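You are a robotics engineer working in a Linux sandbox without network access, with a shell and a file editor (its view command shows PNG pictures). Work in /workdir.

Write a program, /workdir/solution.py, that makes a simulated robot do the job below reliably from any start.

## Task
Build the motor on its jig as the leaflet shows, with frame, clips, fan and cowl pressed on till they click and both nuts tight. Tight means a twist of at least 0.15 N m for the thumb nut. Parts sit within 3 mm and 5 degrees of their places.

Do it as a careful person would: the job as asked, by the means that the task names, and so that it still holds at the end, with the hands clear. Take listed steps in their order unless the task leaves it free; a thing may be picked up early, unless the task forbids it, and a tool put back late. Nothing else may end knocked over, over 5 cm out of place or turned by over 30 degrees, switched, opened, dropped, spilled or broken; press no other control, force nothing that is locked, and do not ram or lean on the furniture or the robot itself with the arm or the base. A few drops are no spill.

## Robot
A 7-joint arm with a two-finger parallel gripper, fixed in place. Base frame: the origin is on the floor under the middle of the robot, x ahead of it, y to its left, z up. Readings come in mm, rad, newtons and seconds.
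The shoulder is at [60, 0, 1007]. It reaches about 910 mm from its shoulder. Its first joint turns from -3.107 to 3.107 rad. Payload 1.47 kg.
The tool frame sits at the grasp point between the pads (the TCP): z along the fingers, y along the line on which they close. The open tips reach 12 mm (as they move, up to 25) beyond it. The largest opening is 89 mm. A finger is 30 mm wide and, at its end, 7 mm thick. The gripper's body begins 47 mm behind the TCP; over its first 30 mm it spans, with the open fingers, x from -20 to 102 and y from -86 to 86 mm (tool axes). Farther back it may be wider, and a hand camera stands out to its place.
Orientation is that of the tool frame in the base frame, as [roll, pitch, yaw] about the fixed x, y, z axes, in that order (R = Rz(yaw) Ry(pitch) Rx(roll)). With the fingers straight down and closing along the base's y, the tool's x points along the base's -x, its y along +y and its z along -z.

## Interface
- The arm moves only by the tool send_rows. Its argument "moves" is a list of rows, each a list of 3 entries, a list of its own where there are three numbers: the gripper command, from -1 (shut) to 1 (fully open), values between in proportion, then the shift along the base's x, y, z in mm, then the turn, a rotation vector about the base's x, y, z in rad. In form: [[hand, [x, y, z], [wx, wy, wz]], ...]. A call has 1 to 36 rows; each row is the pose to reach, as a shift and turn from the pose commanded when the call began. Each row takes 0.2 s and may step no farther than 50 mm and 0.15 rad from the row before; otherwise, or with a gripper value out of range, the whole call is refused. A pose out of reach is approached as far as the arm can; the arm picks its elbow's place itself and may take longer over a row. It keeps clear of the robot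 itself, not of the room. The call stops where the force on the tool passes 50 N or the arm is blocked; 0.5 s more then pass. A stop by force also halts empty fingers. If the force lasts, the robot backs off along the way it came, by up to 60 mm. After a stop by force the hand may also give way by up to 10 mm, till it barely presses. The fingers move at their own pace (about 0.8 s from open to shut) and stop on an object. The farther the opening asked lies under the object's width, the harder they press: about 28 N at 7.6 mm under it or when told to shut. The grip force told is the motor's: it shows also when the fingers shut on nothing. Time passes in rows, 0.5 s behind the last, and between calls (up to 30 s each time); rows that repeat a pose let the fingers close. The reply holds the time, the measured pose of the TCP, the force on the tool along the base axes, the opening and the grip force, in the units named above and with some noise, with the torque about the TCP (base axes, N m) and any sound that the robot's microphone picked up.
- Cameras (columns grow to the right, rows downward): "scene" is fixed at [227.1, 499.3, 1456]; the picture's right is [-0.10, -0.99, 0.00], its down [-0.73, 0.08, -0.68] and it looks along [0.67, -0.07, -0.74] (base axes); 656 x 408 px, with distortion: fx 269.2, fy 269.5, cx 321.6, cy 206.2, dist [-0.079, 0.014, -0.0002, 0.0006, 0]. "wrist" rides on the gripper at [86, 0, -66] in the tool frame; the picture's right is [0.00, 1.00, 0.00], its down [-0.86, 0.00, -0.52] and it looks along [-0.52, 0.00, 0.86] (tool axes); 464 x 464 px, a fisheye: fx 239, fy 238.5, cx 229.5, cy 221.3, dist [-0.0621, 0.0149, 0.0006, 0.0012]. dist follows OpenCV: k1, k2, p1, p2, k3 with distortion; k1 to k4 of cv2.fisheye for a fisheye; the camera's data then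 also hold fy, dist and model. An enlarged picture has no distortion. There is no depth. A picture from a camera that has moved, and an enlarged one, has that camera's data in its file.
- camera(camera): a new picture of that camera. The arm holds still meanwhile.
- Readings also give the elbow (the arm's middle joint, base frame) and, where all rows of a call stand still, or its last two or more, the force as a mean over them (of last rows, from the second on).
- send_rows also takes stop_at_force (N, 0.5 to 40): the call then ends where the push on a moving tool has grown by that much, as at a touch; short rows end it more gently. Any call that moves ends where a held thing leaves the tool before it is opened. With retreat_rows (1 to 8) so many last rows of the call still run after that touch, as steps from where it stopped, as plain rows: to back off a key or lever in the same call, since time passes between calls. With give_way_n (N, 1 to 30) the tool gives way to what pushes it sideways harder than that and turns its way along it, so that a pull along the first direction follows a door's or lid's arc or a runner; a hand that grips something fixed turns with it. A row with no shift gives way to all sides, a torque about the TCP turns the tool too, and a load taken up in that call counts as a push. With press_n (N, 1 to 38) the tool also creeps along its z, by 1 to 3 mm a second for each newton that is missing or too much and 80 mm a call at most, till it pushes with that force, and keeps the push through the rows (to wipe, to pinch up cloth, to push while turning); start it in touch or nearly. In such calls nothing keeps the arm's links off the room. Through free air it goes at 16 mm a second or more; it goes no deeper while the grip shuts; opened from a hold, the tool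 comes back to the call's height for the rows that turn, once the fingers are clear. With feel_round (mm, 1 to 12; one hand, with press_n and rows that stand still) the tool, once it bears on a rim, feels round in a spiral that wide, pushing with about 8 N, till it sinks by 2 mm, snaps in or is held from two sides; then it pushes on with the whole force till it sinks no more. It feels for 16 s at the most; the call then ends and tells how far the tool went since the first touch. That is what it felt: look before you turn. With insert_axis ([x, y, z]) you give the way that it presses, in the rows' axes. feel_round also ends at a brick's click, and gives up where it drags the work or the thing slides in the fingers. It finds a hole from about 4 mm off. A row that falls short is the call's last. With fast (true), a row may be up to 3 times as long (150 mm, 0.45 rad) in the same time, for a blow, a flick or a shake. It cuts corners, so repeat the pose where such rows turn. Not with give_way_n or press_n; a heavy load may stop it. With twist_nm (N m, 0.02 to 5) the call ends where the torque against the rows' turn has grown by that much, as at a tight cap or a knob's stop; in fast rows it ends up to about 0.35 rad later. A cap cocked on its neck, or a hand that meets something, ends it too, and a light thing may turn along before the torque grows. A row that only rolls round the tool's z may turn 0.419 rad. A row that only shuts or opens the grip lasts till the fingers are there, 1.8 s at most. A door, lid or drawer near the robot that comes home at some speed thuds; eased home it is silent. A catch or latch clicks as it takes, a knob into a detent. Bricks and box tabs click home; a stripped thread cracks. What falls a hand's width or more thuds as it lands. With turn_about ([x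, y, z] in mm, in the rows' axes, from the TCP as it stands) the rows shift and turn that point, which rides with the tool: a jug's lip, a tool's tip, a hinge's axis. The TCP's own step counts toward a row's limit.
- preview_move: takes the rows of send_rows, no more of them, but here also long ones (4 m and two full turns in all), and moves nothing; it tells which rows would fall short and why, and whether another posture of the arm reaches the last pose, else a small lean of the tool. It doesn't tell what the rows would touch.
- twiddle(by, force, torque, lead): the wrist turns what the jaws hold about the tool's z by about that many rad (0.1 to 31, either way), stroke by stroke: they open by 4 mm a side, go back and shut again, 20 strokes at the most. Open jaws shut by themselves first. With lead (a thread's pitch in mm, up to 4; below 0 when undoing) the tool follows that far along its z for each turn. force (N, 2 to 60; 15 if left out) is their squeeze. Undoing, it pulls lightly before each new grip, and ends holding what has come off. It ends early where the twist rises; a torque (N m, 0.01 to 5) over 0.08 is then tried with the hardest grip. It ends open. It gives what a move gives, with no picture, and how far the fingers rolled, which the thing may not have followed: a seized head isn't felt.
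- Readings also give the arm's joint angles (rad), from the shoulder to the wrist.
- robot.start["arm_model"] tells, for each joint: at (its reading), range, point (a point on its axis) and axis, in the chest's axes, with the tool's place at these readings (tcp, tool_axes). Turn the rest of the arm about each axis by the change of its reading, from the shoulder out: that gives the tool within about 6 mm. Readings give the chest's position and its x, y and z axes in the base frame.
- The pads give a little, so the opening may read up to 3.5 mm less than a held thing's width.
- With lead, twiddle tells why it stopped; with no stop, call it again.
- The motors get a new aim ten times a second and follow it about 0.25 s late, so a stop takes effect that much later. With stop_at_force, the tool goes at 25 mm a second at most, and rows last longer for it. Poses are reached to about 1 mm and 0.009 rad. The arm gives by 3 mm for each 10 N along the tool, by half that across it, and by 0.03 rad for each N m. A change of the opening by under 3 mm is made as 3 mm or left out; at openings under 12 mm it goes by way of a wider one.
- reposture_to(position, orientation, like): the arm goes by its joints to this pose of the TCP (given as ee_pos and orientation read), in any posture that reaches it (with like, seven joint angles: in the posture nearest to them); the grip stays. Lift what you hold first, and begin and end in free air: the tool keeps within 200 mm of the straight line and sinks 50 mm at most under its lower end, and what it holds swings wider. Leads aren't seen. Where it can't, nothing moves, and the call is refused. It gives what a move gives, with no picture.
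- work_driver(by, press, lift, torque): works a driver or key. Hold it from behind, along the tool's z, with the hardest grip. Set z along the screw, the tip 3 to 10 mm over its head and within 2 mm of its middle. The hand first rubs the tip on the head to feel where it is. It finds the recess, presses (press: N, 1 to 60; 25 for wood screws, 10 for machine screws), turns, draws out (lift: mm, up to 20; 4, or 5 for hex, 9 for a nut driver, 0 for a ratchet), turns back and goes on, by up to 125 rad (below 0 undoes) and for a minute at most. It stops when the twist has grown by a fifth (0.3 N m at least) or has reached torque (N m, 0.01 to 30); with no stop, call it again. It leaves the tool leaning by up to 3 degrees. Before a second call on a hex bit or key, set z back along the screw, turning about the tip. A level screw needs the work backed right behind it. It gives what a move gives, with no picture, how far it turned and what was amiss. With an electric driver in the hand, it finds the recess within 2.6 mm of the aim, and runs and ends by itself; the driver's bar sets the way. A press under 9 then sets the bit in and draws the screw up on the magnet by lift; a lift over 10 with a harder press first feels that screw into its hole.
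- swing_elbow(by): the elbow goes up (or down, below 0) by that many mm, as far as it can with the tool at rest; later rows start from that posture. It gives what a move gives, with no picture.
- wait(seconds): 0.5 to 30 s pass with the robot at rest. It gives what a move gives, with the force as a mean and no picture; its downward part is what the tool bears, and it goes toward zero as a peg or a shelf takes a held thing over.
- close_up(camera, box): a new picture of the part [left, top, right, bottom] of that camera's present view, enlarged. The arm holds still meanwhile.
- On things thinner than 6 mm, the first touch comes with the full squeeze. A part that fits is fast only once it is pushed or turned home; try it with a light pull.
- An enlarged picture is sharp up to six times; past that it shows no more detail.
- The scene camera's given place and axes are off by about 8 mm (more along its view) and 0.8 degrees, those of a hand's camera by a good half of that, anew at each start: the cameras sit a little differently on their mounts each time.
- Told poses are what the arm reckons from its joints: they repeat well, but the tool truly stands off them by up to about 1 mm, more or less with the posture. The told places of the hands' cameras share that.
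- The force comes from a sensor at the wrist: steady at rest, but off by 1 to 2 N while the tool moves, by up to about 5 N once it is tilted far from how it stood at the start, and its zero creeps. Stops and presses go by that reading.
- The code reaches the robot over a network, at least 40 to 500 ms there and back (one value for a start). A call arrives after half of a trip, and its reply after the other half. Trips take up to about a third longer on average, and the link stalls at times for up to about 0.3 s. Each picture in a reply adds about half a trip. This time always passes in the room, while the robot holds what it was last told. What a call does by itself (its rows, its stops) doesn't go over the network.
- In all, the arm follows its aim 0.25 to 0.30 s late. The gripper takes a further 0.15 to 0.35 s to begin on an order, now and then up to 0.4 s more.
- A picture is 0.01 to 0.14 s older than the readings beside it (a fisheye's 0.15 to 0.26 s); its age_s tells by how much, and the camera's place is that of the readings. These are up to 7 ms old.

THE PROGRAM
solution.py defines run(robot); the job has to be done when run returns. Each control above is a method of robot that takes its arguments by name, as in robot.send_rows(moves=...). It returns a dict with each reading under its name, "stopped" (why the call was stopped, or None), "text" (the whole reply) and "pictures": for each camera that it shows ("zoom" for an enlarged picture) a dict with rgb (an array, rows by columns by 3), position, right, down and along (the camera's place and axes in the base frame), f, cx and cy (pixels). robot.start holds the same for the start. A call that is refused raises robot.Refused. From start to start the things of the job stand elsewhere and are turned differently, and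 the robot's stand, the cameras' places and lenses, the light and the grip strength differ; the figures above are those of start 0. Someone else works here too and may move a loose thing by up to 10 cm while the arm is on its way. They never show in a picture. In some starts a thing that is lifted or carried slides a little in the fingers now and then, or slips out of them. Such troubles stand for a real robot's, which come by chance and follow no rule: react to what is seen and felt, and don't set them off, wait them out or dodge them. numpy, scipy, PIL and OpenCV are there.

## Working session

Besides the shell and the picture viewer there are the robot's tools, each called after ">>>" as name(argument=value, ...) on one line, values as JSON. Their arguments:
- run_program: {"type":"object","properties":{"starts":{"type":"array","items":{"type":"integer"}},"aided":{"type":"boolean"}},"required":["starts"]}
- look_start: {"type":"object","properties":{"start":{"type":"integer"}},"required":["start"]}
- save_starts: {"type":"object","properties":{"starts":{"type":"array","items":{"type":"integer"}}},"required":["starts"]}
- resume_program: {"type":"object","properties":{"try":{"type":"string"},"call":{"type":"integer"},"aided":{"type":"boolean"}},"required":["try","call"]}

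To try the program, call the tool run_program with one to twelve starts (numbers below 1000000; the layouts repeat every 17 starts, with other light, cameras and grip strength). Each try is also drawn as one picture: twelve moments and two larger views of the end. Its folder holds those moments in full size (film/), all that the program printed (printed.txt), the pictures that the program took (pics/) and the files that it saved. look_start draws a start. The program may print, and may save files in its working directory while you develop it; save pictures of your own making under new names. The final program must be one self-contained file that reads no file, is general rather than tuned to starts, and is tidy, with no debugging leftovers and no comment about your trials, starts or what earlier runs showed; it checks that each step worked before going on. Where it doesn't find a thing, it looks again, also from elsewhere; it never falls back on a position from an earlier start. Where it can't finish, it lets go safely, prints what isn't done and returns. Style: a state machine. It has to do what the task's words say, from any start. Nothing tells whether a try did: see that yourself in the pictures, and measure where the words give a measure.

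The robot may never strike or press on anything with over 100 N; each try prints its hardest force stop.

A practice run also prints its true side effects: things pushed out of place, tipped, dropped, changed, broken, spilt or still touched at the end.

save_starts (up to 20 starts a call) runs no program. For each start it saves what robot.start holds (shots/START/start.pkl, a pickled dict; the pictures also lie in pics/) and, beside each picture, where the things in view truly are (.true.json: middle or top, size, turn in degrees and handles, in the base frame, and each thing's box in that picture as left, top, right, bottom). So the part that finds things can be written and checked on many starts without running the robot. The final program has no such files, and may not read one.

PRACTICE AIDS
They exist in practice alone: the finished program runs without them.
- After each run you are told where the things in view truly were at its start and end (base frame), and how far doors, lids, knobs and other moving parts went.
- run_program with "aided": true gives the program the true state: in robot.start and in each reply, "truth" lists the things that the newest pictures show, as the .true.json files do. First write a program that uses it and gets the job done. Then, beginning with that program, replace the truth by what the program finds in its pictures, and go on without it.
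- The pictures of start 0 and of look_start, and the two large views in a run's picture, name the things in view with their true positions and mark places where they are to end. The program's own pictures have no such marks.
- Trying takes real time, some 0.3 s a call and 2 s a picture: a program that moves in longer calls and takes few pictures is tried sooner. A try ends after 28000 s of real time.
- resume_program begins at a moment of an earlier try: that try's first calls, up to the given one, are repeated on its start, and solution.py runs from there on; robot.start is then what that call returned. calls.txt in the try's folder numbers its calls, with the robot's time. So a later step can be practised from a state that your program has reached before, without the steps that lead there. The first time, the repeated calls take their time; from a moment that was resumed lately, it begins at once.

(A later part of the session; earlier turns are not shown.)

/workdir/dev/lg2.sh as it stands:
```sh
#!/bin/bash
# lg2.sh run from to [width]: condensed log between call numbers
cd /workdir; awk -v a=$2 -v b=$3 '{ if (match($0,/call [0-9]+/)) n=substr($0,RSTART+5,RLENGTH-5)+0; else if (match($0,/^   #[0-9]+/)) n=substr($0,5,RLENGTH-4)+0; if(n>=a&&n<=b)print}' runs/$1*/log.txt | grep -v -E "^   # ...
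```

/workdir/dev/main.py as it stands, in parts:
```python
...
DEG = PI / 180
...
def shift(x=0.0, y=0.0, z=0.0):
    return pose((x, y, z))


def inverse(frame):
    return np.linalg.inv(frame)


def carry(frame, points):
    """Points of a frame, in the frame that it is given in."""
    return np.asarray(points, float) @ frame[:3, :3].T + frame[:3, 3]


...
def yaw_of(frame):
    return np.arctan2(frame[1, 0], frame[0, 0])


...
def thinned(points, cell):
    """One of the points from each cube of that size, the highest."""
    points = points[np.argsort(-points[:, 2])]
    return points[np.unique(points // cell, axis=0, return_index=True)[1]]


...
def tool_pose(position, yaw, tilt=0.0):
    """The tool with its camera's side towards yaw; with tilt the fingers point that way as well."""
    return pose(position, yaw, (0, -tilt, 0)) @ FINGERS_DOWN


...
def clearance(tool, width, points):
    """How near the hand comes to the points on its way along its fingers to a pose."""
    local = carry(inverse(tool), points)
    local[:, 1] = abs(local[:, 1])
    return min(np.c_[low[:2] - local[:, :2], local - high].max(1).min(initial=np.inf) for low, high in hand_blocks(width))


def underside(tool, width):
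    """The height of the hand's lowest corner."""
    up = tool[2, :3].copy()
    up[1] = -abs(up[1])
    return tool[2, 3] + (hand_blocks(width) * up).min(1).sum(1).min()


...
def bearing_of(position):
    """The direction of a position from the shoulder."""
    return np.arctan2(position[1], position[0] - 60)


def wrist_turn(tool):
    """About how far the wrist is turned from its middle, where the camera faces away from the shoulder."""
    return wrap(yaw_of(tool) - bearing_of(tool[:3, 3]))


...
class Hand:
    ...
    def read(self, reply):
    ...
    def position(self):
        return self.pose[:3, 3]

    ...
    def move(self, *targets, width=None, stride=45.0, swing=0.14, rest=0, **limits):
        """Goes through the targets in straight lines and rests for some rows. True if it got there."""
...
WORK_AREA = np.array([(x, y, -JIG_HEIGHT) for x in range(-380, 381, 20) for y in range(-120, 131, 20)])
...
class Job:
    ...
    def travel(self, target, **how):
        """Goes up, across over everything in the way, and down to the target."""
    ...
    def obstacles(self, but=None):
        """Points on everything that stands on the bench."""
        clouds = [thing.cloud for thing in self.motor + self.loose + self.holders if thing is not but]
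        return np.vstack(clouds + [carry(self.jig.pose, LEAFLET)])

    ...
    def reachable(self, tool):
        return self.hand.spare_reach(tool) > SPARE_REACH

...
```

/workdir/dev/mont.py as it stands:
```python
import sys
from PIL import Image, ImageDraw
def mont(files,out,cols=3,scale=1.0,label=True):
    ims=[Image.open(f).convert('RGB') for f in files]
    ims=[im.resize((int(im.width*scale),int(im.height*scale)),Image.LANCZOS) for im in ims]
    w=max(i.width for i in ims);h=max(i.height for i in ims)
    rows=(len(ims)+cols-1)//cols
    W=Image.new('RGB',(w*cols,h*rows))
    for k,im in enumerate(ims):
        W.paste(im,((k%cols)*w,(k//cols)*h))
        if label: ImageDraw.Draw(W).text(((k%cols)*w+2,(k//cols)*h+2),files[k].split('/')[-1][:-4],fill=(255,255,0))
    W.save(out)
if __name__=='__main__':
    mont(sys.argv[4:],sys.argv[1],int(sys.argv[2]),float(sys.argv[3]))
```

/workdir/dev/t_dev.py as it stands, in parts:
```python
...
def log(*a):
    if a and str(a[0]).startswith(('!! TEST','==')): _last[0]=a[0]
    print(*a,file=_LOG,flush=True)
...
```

```bash
cd /workdir; f=$(ls runs/025_start15/ov/{0097_8,0101_0,0103_2,0105_4,0107_6,0117_8,0127_1,0153_8}*); python3 dev/mont.py pics/m.png 4 0.55 $f; grep -E "^   #(9[3-9]|10[0-2]) " runs/025_start15/log.txt | cut -c1-420;  grep -E "identify|^!!" runs/025_start10/log.txt | sed -n 7,24p | cut -c1-120
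```

```text
   #93 2  t206 p[-200.5   89.8   33.7] F[-0.2  0.2  0.2] w58.0
   #94 2  t208 p[-200.2   89.6   48.3] F[ 0.   0.  -5.5] w58.0
   #95 9  t211 p[-109.7   37.4   84.6] F[ 0.1 -0.1 -0.1] w66.8
   #96 2  t213 p[-109.4   37.1   86. ] F[-1.5 -0.3  1.7] w5.7
   #98 15  t216 p[-108.3   46.2   82.8] F[-1.2 -1.3  2. ] w6.1 stops so far: 1, the hardest at 50 N stopped in row 5: the force on the tool passed its limit at 50 N (the readings are from after the stop); the commanded pose is now the measured one
   #99 15  t218 p[-113.4   59.8   82.4] F[-0.8  1.4  0.9] w6.1 stops so far: 2, the hardest at 50 N stopped in row 5: the force on the tool passed its limit at 50 N (the readings are from after the stop); the commanded pose is now the measured one
   #100 2  t219 p[-113.3   59.6   82.4] F[-1.7  2.1  0.8] w6.1 stops so far: 2, the hardest at 50 N
   #102 15  t224 p[-42.6   2.   93.5] F[ 0.8  7.5 -8.3] w6.7 stops so far: 2, the hardest at 50 N
!! TEST DROP at row 11 of 24
!! SETBACK bring the brush was lost or held up on the way
   identify at [  12.48 -105.85  -33.71] 2s [0.76, 0.76, 0.75, 0.74, 0.71, 0.71, 0.67, 0.66] tilt 1 bottom -0.4
!! SETBACK approach the brush is not where it was
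   identify at [ -73.65 -154.96  -33.71] 3s [0.99, 0.93, 0.83, 0.83, 0.82, 0.81, 0.77, 0.73] tilt 1 bottom -0.1
!! SETBACK choose the fingers cannot get at the bearing
   identify at [277.59  82.57 -33.71] 1s [0.38, 0.33, 0.23, 0.23, 0.22, 0.21, 0.21, 0.18] tilt 19 bottom -15.7
   identify at [290.29  95.32 -33.71] 1s [0.39, 0.33, 0.25, 0.24, 0.23, 0.22, 0.22, 0.2] tilt 92 bottom 1.4
   identify at [287.16  68.8  -33.71] 1s [0.35, 0.3, 0.28, 0.28, 0.28, 0.27, 0.26, 0.24] tilt 90 bottom 0.3
   identify at [222.11  85.49 -33.71] 1s [0.34, 0.3, 0.3, 0.27, 0.26, 0.25, 0.24, 0.24] tilt 11 bottom 10.7
   identify at [163.77  86.43 -33.71] 4s [0.34, 0.26, 0.26, 0.26, 0.26, 0.26, 0.25, 0.25] tilt 91 bottom 0.4
   identify at [262.42  81.33 -33.71] 2s [0.22, 0.18, 0.17, 0.16, 0.13, 0.12, 0.12, 0.12] tilt 95 bottom -6.6
   identify at [-346.89   39.49  -33.71] 1s [0.59, 0.59, 0.35, 0.34, 0.34, 0.25, 0.24, 0.24] tilt 90 bottom 1.0
   identify at [-356.41   25.68  -33.71] 2s [0.6, 0.44, 0.37, 0.35, 0.34, 0.31, 0.3, 0.25] tilt 88 bottom -0.2
   identify at [-333.12   49.06  -33.71] 2s [0.3, 0.27, 0.26, 0.24, 0.2, 0.2, 0.2, 0.19] tilt 105 bottom 20.9
   identify at [328.33  85.24 -33.71] 1s [0.3, 0.27, 0.17, 0.16, 0.14, 0.07, 0.06, 0.05] tilt 100 bottom 2.8
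   identify at [315.58  97.94 -33.71] 1s [0.42, 0.32, 0.3, 0.28, 0.28, 0.26, 0.24, 0.23] tilt 93 bottom 0.4
   identify at [208.15  89.09 -33.71] 2s [0.32, 0.3, 0.28, 0.27, 0.26, 0.26, 0.26, 0.25] tilt 15 bottom 2.2
```

View /workdir/pics/m.png

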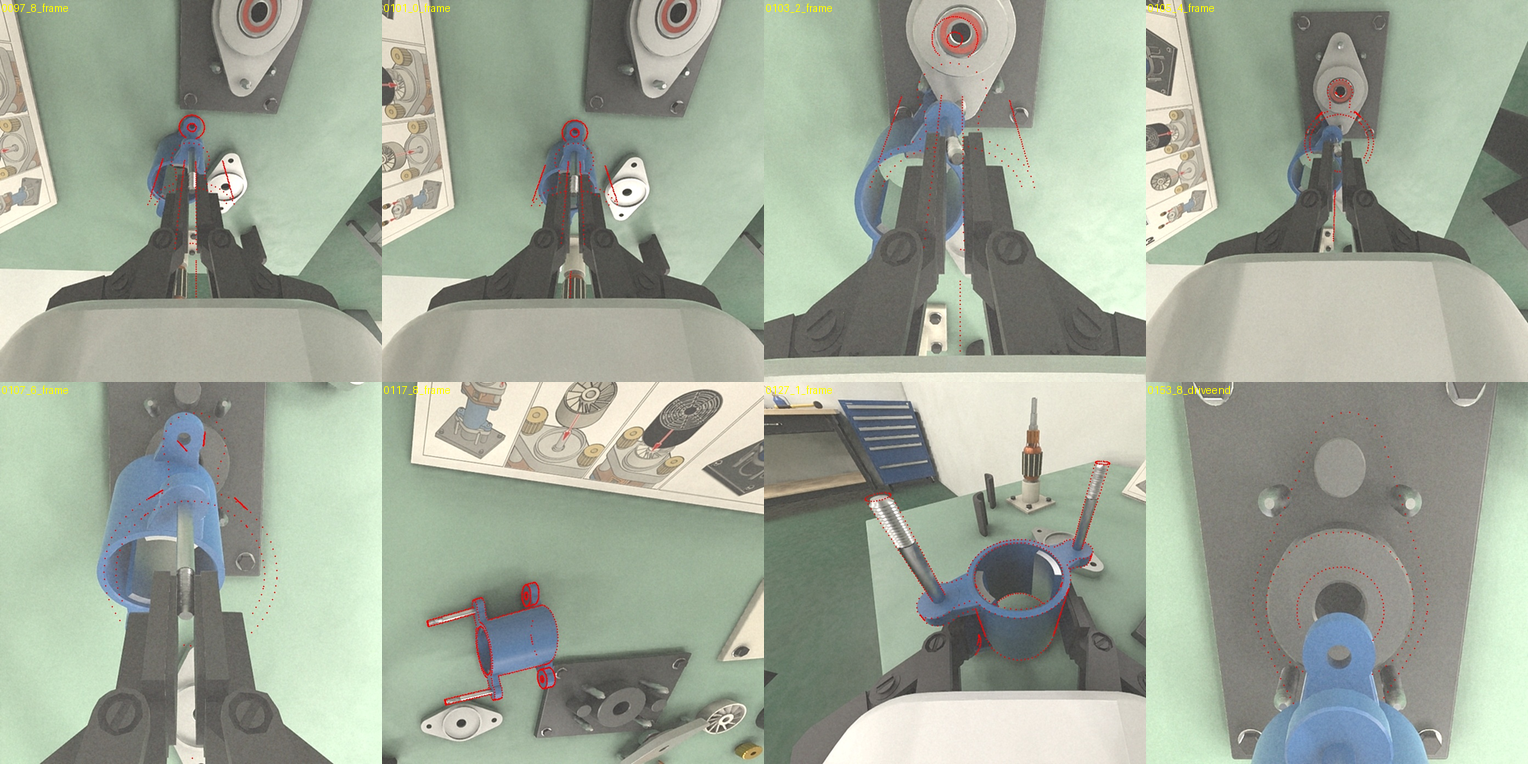

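```bash
cd /workdir; dev/lg2.sh 025_start14 325 385 200 | grep -v "^== " | head -60; dev/lg2.sh 025_start4 242 300 150 | grep -E "identify|fit|grasp|!!"
```

```text
 #327 5 {'stop': 4} t680 p[ 108.3 -136.5 -2.3] F[ 0.6 -0.8 0.2] w13.2 stopped in row 5:
 grasp at [577.07 99.85 768.87] wrist -30 tilt 0 room 26 cost 1 span 19.0
 #331 reposture_to t690 p[ 68. -218.9 326. ] F[ 0.5 -0.4 -0.5] w23.2
 fit 0333_6_clip s0.63 n90 J[ 97.82 -121.05 -34.03] yaw115.2 up[-0.05 0. ]
 #336 8 {'stop': 6} t700 p[ 95.2 -121.7 -4.7] F[ 0.4 -0.4 -0.4] w31.2
 fit 0340_7_clip s1.00 n31 J[ -0.3 -64.67 134.12] yaw-179.8 up[ 0.14 -0.18]
 fit 0341_8_brushpla s0.75 n162 J[ 0.39 1.15 69.84] yaw-0.4 up[-0.05 -0.03]
 slip [ 0.04 -0. 0.06] [ 0.14 0.3 -1.05]
 #343 6 {'stop': 5} t715 p[ 0.2 -21.4 119.5] F[ 0.8 -0.9 0.4] w16.8 stopped in row 4:
 #344 2 {'pres': 10, 'feel': 3, 'inse': [0, 0, -1]} t732 p[ -1.5 -17.8 119. ] F[-3.1 -4. 9.1] w16.8 the tool went since the first touch: [1.1, 3.7, 0.1]
 #345 24 {'stop': 15} t736 p[ -0.3 -16.9 119.1] F[ 0.1 -0.7 1.8] w16.8 stopped in row 13
!! SETBACK insert the clip does not go in
 fit 0347_9_clip s0.56 n32 J[ 0.04 -14.69 90.29] yaw-178.5 up[-0.52 2.45]
 fit 0347_0_clip s0.71 n47 J[ -0.82 -12.32 90.62] yaw-178.0 up[ -0.22 -13.77]
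 fit 0349_1_clip s0.72 n50 J[ -3.4 -63.8 133.73] yaw-180.0 up[0.22 0.19]
 fit 0349_2_clip s0.67 n48 J[ -3.46 -66.58 132.43] yaw179.8 up[0.19 3.88]
 fit 0350_3_brushpla s0.82 n163 J[ 0.07 0.94 70.01] yaw-0.4 up[ 0.02 -0.04]
 slip [ 0.23 -0.23 0.08] [ 0.15 0.1 -0.48]
 #355 6 {'stop': 5} t752 p[ 1.4 -15.8 120.6] F[ 0.3 -0.3 1.1] w16.8 stopped in row 4:
 #356 2 {'pres': 10, 'feel': 3, 'inse': [0, 0, -1]} t769 p[ 1.7 -18.5 120.3] F[4.3 1.4 6.5] w16.8 the tool went since the first touch: [-1.3, -2.2, -0.1]
 #357 26 {'stop': 15} t772 p[ 1.7 -17.3 120. ] F[ 0. -0.3 2.1] w16.8 stopped in row 12
!! SETBACK insert the clip does not go in
 #359 14 {'stop': 5} t783 p[ 95.5 -121.8 -5. ] F[-0.1 -0.6 1.7] w16.8
 identify at [ 96.75 -119.35 -33.77] 8s [0.82, 0.82, 0.79, 0.79, 0.76, 0.75, 0.71, 0.69] tilt 90 bottom -0.0
 fit 0367_5_clip s0.75 n152 J[ 95.91 -111.69 -24.4 ] yaw-160.2 up[ 24.05 -52. ]
 grasp at [573.62 82.09 769.68] wrist -119 tilt 30 room 42 cost 44 span 13.1 TURN to 0 slant 60 drop 0.0
 fit 0369_6_clip s1.00 n128 J[ 94.87 -110.88 -24.6 ] yaw121.8 up[ 24.44 -51.81]
 #373 7 {'stop': 6} t815 p[ 106.8 -135.8 -4.6] F[ 0.8 -0.4 -0.1] w25.2
 fit 0378_7_clip s1.00 n41 J[ 119.68 -119.66 -23.09] yaw113.8 up[ 0.89 -1.28]
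 #380 5 {'stop': 4} t836 p[ 128.3 -137.7 -6.5] F[ 0. -0.7 2.6] w12.7
 grasp at [591.25 85.8 768.87] wrist -30 tilt 0 room 33 cost 1 span 19.0
 #384 reposture_to t846 p[ 77.8 -227.5 325.5] F[ 0.6 -0.3 -0.1] w23.2
 fit 0386_8_clip s0.99 n90 J[ 119.87 -120.28 -34.32] yaw114.1 up[-0.03 -0.01]
!! TEST DROP at row 8 of 29
!! SETBACK bring the brush was lost or held up on the way
 identify at [ 57.51 -20.66 -33.81] 2s [0.57, 0.57, 0.43, 0.4, 0.36, 0.33, 0.3, 0.3] tilt 89 bottom 0.6
 fit 0251_5_brush s0.43 n104 J[ 77.95 -22.06 -28.45] yaw-168.7 up[-57.29 0.05]
 identify at [ 92.31 -140.57 -33.81] 3s [0.91, 0.91, 0.91, 0.89, 0.87, 0.86, 0.77, 0.75] tilt 88 bottom -0.4
 fit 0255_7_brush s0.91 n109 J[ 90.62 -148.35 -29.44] yaw57.4 up[17.26 54.6 ]
 grasp at [572.01 95.32 768.7 ] wrist 17 tilt 13 room 10 cost 39 span 14.5 TURN to 0 slant 75 drop 0.4
 fit 0257_8_brush s0.89 n101 J[ 90.96 -147.48 -28.49] yaw65.2 up[16.86 54.7 ]
 fit 0265_9_brush s0.67 n48 J[-178.84 -119.74 -21.78] yaw27.9 up[-0.85 0.69]
 fit 0265_0_brush s0.77 n72 J[-178.22 -119.66 -23.2 ] yaw28.2 up[0.95 0.83]
 grasp at [379.72 288.66 772.07] wrist 31 tilt 0 room 53 cost 1 span 10.0
 fit 0276_1_brush s0.25 n110 J[-181.94 -121.03 -34.02] yaw-149.1 up[0.08 0.05]
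!! SETBACK approach the brush is not where it was
 identify at [-194.94 -125.28 -33.81] 2s [0.87, 0.86, 0.83, 0.82, 0.8, 0.77, 0.74, 0.73] tilt 91 bottom -0.6
 fit 0283_3_brush s0.77 n110 J[-187.03 -123.65 -29.29] yaw86.4 up[-51.06 -25.98]
 grasp at [381.4 296.16 769.23] wrist -60 tilt 14 room 24 cost 43 span 14.5 TURN to 0 slant 75 drop 0.4
 fit 0285_4_brush s0.80 n101 J[-198.14 -128.98 -28.57] yaw-130.2 up[51.13 25.75]
 fit 0292_5_brush s0.79 n75 J[-179.24 -119.55 -21.37] yaw-152.4 up[-0.49 -0.18]
 fit 0292_6_brush s0.73 n75 J[-179.13 -119.5 -21.59] yaw-152.8 up[-0.49 -0.28]
 grasp at [379.72 288.66 772.07] wrist 31 tilt 0 room 53 cost 1 span 10.0
```

```bash
cd /workdir; f=$(ls runs/025_start14/ov/{031[0-9],032[0-9],0333,0340,0347_0,0386,039[0-3]}* runs/025_start4/ov/{0257,0265_0,0276}* 2>/dev/null); python3 dev/mont.py pics/m.png 6 0.42 $f; dev/lg2.sh 025_start14 305 340 150 | grep -E "identify|fit|grasp|!!|#"; grep -E "^   #(33[5-9]|38[7-9]|39[0-9]) " runs/025_start14/log.txt | cut -c1-100
```

```text
 fit 0311_0_clip s0.81 n56 J[ 0.34 21.51 76.63] yaw-0.4 up[-0.29 -0.31]
 fit 0311_2_clip s0.82 n56 J[ 0.4 21.52 76.67] yaw-0.4 up[-0.48 -0.33]
 grasp at [588.63 101.67 769.55] wrist 120 tilt 26 room 8 cost 50 span 13.1 TURN to 0 slant 65 drop 0.0
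 fit 0314_3_clip s0.68 n141 J[ 126.93 -113.62 -25.12] yaw-177.4 up[-57.03 5.5 ]
 #318 8 {'stop': 6} t660 p[ 102.1 -111.4 -4.6] F[ 0.5 -0.8 -0.2] w25.2
 fit 0322_4_clip s0.63 n41 J[ 100.09 -116.9 -22.01] yaw116.0 up[ 0.67 -2.53]
 fit 0322_5_clip s0.88 n41 J[ 99.71 -116.16 -24.28] yaw116.0 up[ 2.7 -6.39]
 #327 5 {'stop': 4} t680 p[ 108.3 -136.5 -2.3] F[ 0.6 -0.8 0.2] w13.2 stopped in row 5:
 grasp at [577.07 99.85 768.87] wrist -30 tilt 0 room 26 cost 1 span 19.0
 #331 reposture_to t690 p[ 68. -218.9 326. ] F[ 0.5 -0.4 -0.5] w23.2
 fit 0333_6_clip s0.63 n90 J[ 97.82 -121.05 -34.03] yaw115.2 up[-0.05 0. ]
 #336 8 {'stop': 6} t700 p[ 95.2 -121.7 -4.7] F[ 0.4 -0.4 -0.4] w31.2
 fit 0340_7_clip s1.00 n31 J[ -0.3 -64.67 134.12] yaw-179.8 up[ 0.14 -0.18]
 fit 0341_8_brushpla s0.75 n162 J[ 0.39 1.15 69.84] yaw-0.4 up[-0.05 -0.03]
   #335 5  t698 p[  95.2 -122.8   21.6] F[ 0.3 -0.5 -0.5] w31.2
   #336 8 {'stop': 6} t700 p[  95.2 -121.7   -4.7] F[ 0.4 -0.4 -0.4] w31.2
   #337 2  t702 p[  95.2 -121.7   -4.7] F[ 0.6 -0.3 -0.2] w16.8
   #338 2  t703 p[  95.2 -121.5   10.3] F[ 0.8 -0.6 -0.6] w16.8
   #339 24  t711 p[ -0.3 -67.1 163.7] F[ 0.5 -0.2 -0.1] w16.8
   #387 8 {'stop': 6} t853 p[ 117.2 -121.    -5.1] F[ 0.8 -0.4 -0.4] w31.2
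   #388 2  t855 p[ 117.2 -121.    -5.1] F[ 0.9 -0.6 -0.2] w19.2
   #389 2  t856 p[ 117.9 -121.2   10. ] F[ 0.8 -0.5 -0.4] w19.2
   #390 25  t864 p[ -1.  -66.6 163.9] F[ 0.7 -0.5 -0.5] w19.2
   #393 7  t866 p[  0.6 -22.2 123.1] F[ 0.9 -0.4  0. ] w19.2
   #394 6 {'stop': 5} t868 p[  0.7 -21.2 112.2] F[ 0.2 -0.4  0.5] w19.2 stopped in row 6:
   #395 2 {'pres': 10, 'feel': 3, 'inse': [0, 0, -1]} t874 p[ -1.2 -22.4 107.2] F[ 1.  -0.7  0.8] w1
   #396 2  t876 p[ -1.2 -22.4 107.2] F[ 0.5 -0.6 -0.2] w27.2
   #397 3  t877 p[ -1.5 -22.4 132.9] F[ 0.2 -0.4 -0.3] w27.2
   #398 1  t878 p[ -1.5 -21.8 164.6] F[ 0.8 -0.6 -0.4] w27.2
   #399 16  t882 p[ -6.1 -20.  164.8] F[ 0.6 -0.4 -0.3] w88.8
```

View /workdir/pics/m.png

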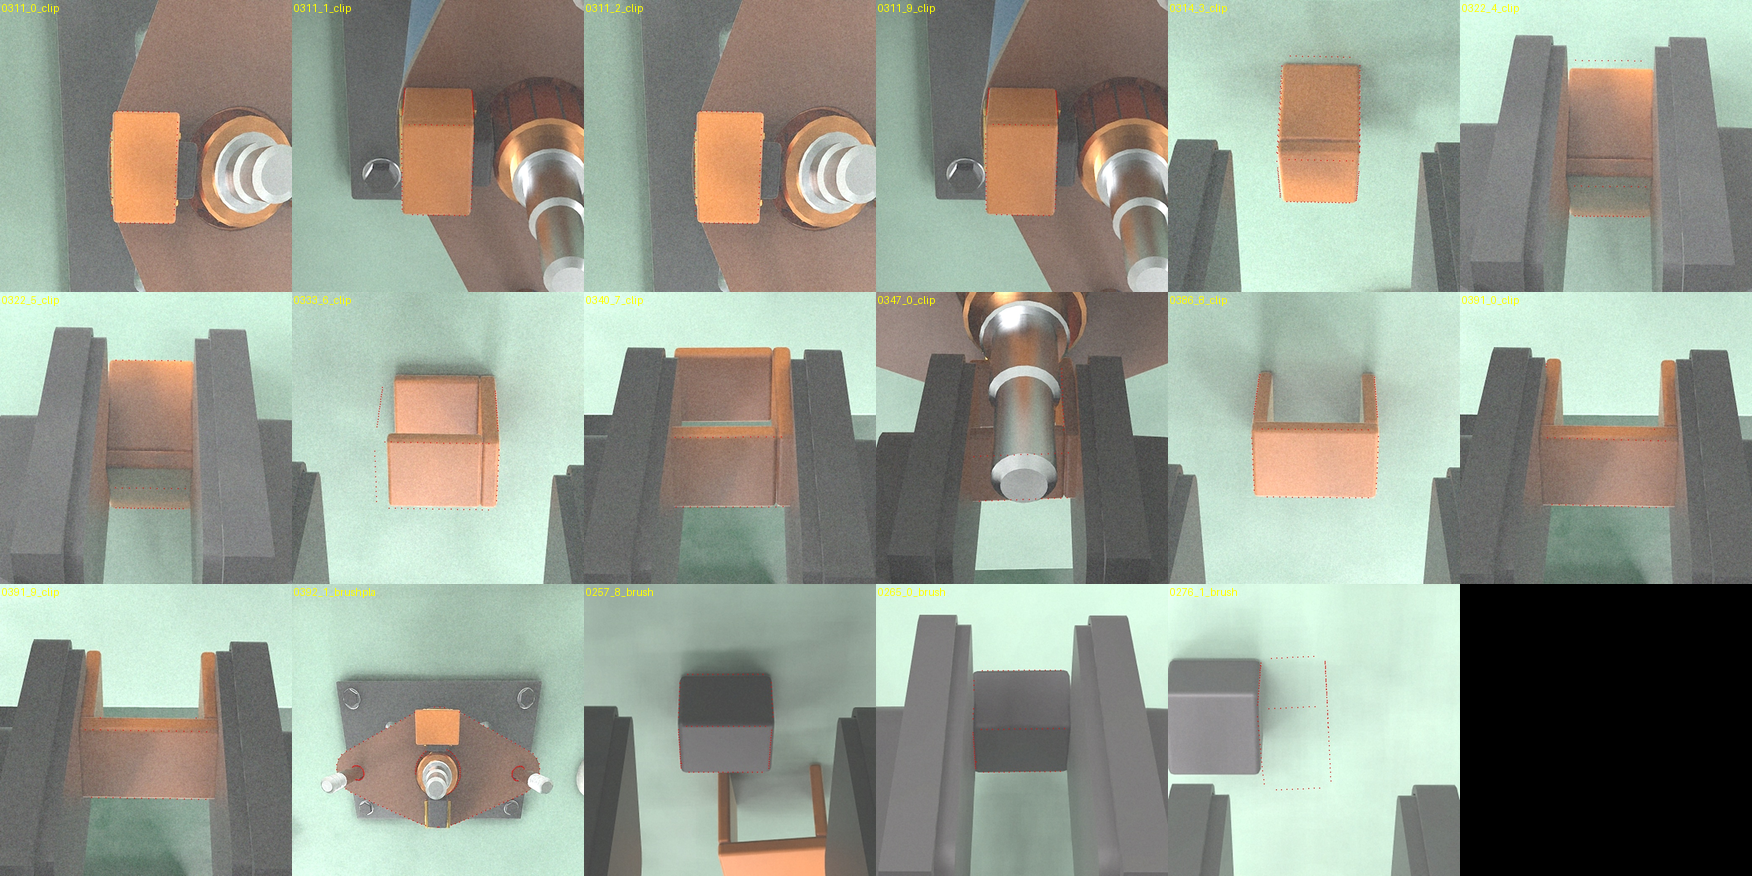

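```bash
cd /workdir; cat > dev/stat.py <<'EOF'
import re,glob,sys,collections as C
W=C.defaultdict(list);A=C.defaultdict(list);H=C.defaultdict(list);G=C.defaultdict(list);K=C.defaultdict(list)
for pat in sys.argv[1:]:
  for f in glob.glob(f'/workdir/runs/{pat}*/log.txt'):
    blocks=re.split(r'^== ',open(f).read(),flags=re.M)[1:]
    turn=False
    for b in blocks:
        m=re.match(r'(\d+) (.*?) (\w+) call',b)
        k,name,st=int(m[1]),m[2],m[3]
        key=name+('2' if k==13 else '')
        if st=='choose': turn='TURN' in b
        if 'SETBACK' in b or turn: continue
        fits=re.findall(r'fit \d+_\d_(\w+) s(\S+)',b)
        if st=='pick': W[key].append(float(re.findall(r' w([\d.]+)',b)[-1]))
        if st=='approach': A[key].append(float(fits[-1][1]))
        if st=='bring': H[key].append(max(float(s) for n,s in fits[:-1])); G[key].append(float(fits[-1][1]))
        if st=='check' and fits: K[key].append(max(float(s) for n,s in fits))
r=lambda v:'%.2f %.2f %.2f'%(sorted(v)[0],sorted(v)[min(1,len(v)-1)],sorted(v)[len(v)//2]) if v else ''
for k in W: print(f'{k:17.17} n{len(W[k]):3} w {min(W[k]):.1f} {sorted(W[k])[len(W[k])//2]:.1f} {max(W[k]):.1f} | app {r(A[k])} | hand {r(H[k])} | guide {r(G[k])} | check {r(K[k])}')
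EOF
mv dev/stat.py dev/stats.py; python3 dev/stats.py 025
```

```text
drive end shield  n  6 w 58.0 58.1 58.1 | app 0.88 0.93 0.96 | hand 0.75 0.79 0.81 | guide 0.73 0.84 0.88 | check 0.85 0.90 0.91
bearing           n  9 w 25.5 25.6 25.8 | app 0.78 0.91 0.95 | hand 0.99 0.99 0.99 | guide 0.90 0.92 0.94 | check 0.83 0.95 0.99
frame             n 11 w 58.0 58.0 58.1 | app 0.78 0.81 0.84 | hand 0.69 0.69 0.74 | guide 0.15 0.16 0.86 | check 0.69 0.69 0.77
magnet            n 13 w 13.2 13.2 13.3 | app 0.85 0.87 0.90 | hand 0.74 0.79 0.86 | guide 0.72 0.74 0.78 | check 0.65 0.84 0.87
armature          n  5 w 19.5 19.6 19.7 | app 0.78 0.79 0.79 | hand 0.76 0.81 0.81 | guide 0.82 0.83 0.83 | check 0.53 0.62 0.68
brush plate       n  5 w 57.5 57.5 57.8 | app 0.81 0.81 0.83 | hand 0.76 0.81 0.81 | guide 0.76 0.77 0.78 | check 0.67 0.70 0.70
brush             n 13 w 9.9 9.9 10.1 | app 0.85 0.89 0.94 | hand 0.89 0.91 0.96 | guide 0.57 0.71 0.74 | check 0.71 0.73 0.83
clip              n 14 w 16.8 19.1 19.2 | app 0.63 0.81 0.97 | hand 0.72 0.88 0.95 | guide 0.64 0.68 0.81 | check 0.74 0.82 0.95
sleeve            n 12 w 14.7 14.9 15.0 | app 1.00 1.00 1.00 | hand 0.96 0.96 0.98 | guide 0.60 0.70 0.78 | check 0.69 0.93 0.98
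bearing2          n  4 w 25.8 26.0 26.1 | app 0.98 0.98 0.99 | hand 0.99 0.99 0.99 | guide 0.91 0.92 0.92 | check 0.97 0.99 0.99
fan end shield    n  5 w 58.0 58.1 58.1 | app 0.76 0.82 0.82 | hand 0.74 0.76 0.76 | guide 0.76 0.78 0.80 | check 0.77 0.79 0.81
thumb nut         n  8 w 22.4 22.8 22.8 | app 0.87 0.98 1.00 | hand 0.89 0.91 0.99 | guide 0.76 0.76 0.80 | check 0.67 0.86 0.91
fan               n  4 w 44.5 44.8 44.9 | app 0.99 1.00 1.00 | hand 0.97 0.97 0.97 | guide 0.89 0.89 0.94 | check 0.99 0.99 0.99
cowl              n  4 w 57.5 57.5 57.8 | app 0.81 0.85 0.86 | hand 0.75 0.77 0.82 | guide 0.73 0.82 0.83 | check 0.66 0.66 0.70
```

```bash
cd /workdir; ls runs/025_start15/st | head -3; cat > dev/hook.py <<'EOF'
def _exp(job):
    hand=job.hand; R=hand.robot; R.job=job
    pts=thinned(job.obstacles(),6)
    for width,slant in ((58,80),(58,70),(58,60),(14,80),(14,70),(14,90)):
        best=(-99,None)
        for spot in carry(job.jig.pose,WORK_AREA[WORK_AREA[:,1]<-79]):
            for turn in (60,75,90,-60,-75):
                T=tool_pose(spot+[0,0,30],bearing_of(spot)+turn*DEG,slant*DEG)
                if not job.reachable(T) or abs(carry(inverse(job.jig.pose)@T,(0,0,-200))[0])>400: continue
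                c=clearance(T,width,pts)
                if c>best[0]: best=c,T
        T=best[1]
        job.travel(tool_pose(T[:3,3]+[0,0,180],yaw_of(T)),width=width,rest=1)
        hand.move(shift(z=180)@T,shift(z=25)@T,stride=25,rest=3)
        hand.move(shift(z=-25)@T,stride=3,stop_at_force=3)
        print(width,slant,f'room {best[0]:.0f} wrist {wrist_turn(T)/DEG:.0f} TCP h {hand.position[2]-job.bench:.1f} model under {underside(hand.pose,hand.width)-job.bench:.1f}',hand.reply['stopped'],hand.reply['moment'] if 'moment' in hand.reply else '',hand.force,np.array(hand.reply['joint angles']),carry(inverse(job.jig.pose),hand.position))
        hand.move(shift(z=180)@T,stride=25); hand.move(tool_pose(T[:3,3]+[0,0,200],yaw_of(T)))
_exp(job)
EOF
echo '{"until":0,"state":"/workdir/runs/025_start15/st/0044_0_choose.pkl"}' > dev/cfg.json
```

```text
0044_0_choose.pkl
0059_0_check.pkl
0065_1_choose.pkl
```

>>> resume_program(try="025_start15", call=44)

```text
start 15: the program crashed; ended at 217 s after 30 calls; force stops 0; side effects: none; picture: runs/026_start15/film.png
truly, at the start (base frame, mm): drive end shield middle [375.0, 267.0, 752.0], turned -19.0 degrees; small ball bearing middle [765.0, 197.0, 762.0], turned -45.0 degrees; small ball bearing middle [804.0, 158.0, 762.0], turned -45.0 degrees; curved magnet middle [325.0, 502.0, 767.0], turned -66.0 degrees; curved magnet middle [334.0, 412.0, 767.0], turned 105.0 degrees; small armature middle [400.0, 520.0, 821.0], turned -45.0 degrees; brush plate middle [861.0, 101.0, 764.0], turned -45.0 degrees; small carbon brush middle [583.0, 28.0, 747.0], turned -12.0 degrees; spacer sleeve middle [793.0, 23.0, 750.0], turned -42.0 degrees; small carbon brush middle [659.0, -31.0, 747.0],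 turned -14.0 degrees; spacer sleeve middle [686.0, -77.0, 750.0], turned -57.0 degrees; fan end shield middle [457.0, 374.0, 748.0], turned -45.0 degrees; motor frame middle [516.0, 460.0, 795.0], turned -36.0 degrees; brush clip middle [589.0, 81.0, 748.0], turned -3.0 degrees; thumb nut middle [687.0, 19.0, 747.0], turned -48.0 degrees; brush clip middle [617.0, 9.0, 748.0], turned -58.0 degrees
truly, at the end (base frame, mm): drive end shield middle [375.0, 267.0, 752.0], turned -19.0 degrees; small ball bearing middle [765.0, 197.0, 762.0], turned -45.0 degrees; small ball bearing middle [804.0, 158.0, 762.0], turned -45.0 degrees; curved magnet middle [325.0, 502.0, 767.0], turned -66.0 degrees; curved magnet middle [334.0, 412.0, 767.0], turned 105.0 degrees; small armature middle [400.0, 520.0, 821.0], turned -45.0 degrees; brush plate middle [861.0, 101.0, 764.0], turned -45.0 degrees; small carbon brush middle [583.0, 28.0, 747.0], turned -12.0 degrees; spacer sleeve middle [793.0, 23.0, 750.0], turned -42.0 degrees; small carbon brush middle [659.0, -31.0, 747.0], turned -14.0 degrees; spacer sleeve middle [686.0, -77.0, 750.0], turned -57.0 degrees; fan end shield middle [457.0, 374.0, 748.0], turned -45.0 degrees; motor frame middle [516.0, 460.0, 795.0], turned -36.0 degrees; brush clip middle [589.0, 81.0, 748.0], turned -3.0 degrees; thumb nut middle [687.0, 19.0, 747.0], turned -48.0 degrees; brush clip middle [617.0, 9.0, 748.0], turned -58.0 degrees
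replay off by [ 0.  -0.2  0. ]
58 80 room 22 wrist 60 TCP h 39.8 model under 12.0 stopped in row 7: the force on the tool changed by as much as was asked; the commanded pose now lies on the row's line, as far along as the tool got [-0.01, 0.05, 0.21] [ 1.3 -0.2  0.4] [ 0.35  0.72 -0.45  2.23  1.68  1.66 -2.87] [ -40.13 -120.      5.85]
58 70 room 24 wrist 60 TCP h 23.5 model under 1.3 stopped in row 13: the force on the tool changed by as much as was asked; the commanded pose now lies on the row's line, as far along as the tool got [-0.06, 0.09, 0.16] [ 0.9 -0.2  0.9] [ 0.41  0.65 -0.44  2.26  1.66  1.45 -2.82] [ -39.43 -120.14  -10.45]
58 60 room 24 wrist 60 TCP h 23.7 model under -0.7 stopped in row 12: the force on the tool changed by as much as was asked; the commanded pose now lies on the row's line, as far along as the tool got [0.0, 0.1, 0.14] [ 0.9 -0.2  0.7] [ 0.46  0.53 -0.43  2.3   1.61  1.23 -2.74] [ -39.29 -119.86  -10.25]
14 80 room 23 wrist 60 TCP h 39.8 model under 11.9 stopped in row 7: the force on the tool changed by as much as was asked; the commanded pose now lies on the row's line, as far along as the tool got [-0.03, 0.05, 0.2] [ 1.2 -0.3  0.4] [ 0.38  0.71 -0.44  2.25  1.68  1.65 -2.88] [ -60.92 -119.75    5.85]
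14 70 room 26 wrist 60 TCP h 23.6 model under 0.3 stopped in row 13: the force on the tool changed by as much as was asked; the commanded pose now lies on the row's line, as far along as the tool got [-0.01, 0.08, 0.14] [ 0.9 -0.1  0.3] [ 0.37  0.64 -0.41  2.26  1.65  1.43 -2.82] [ -39.99 -120.14  -10.35]
14 90 room 22 wrist 46 TCP h 55.1 model under 13.1 stopped in row 2: the force on the tool changed by as much as was asked; the commanded pose now lies on the row's line, as far along as the tool got [0.0, 0.03, 0.16] [ 1.  -0.3  0.4] [ 0.29  0.81 -0.42  2.19  1.71  1.85 -2.92] [ -39.92 -120.22   21.15]
Traceback (most recent call last):
  File "solution.py", line 1970, in run
    rng=np.random.default_rng(int(robot.start['pictures']['wrist']['rgb'].sum())+cfg.get('seed',0))
                                  ~~~~~~~~~~~~~~~~~~~~~~~^^^^^^^^^
KeyError: 'wrist'
```

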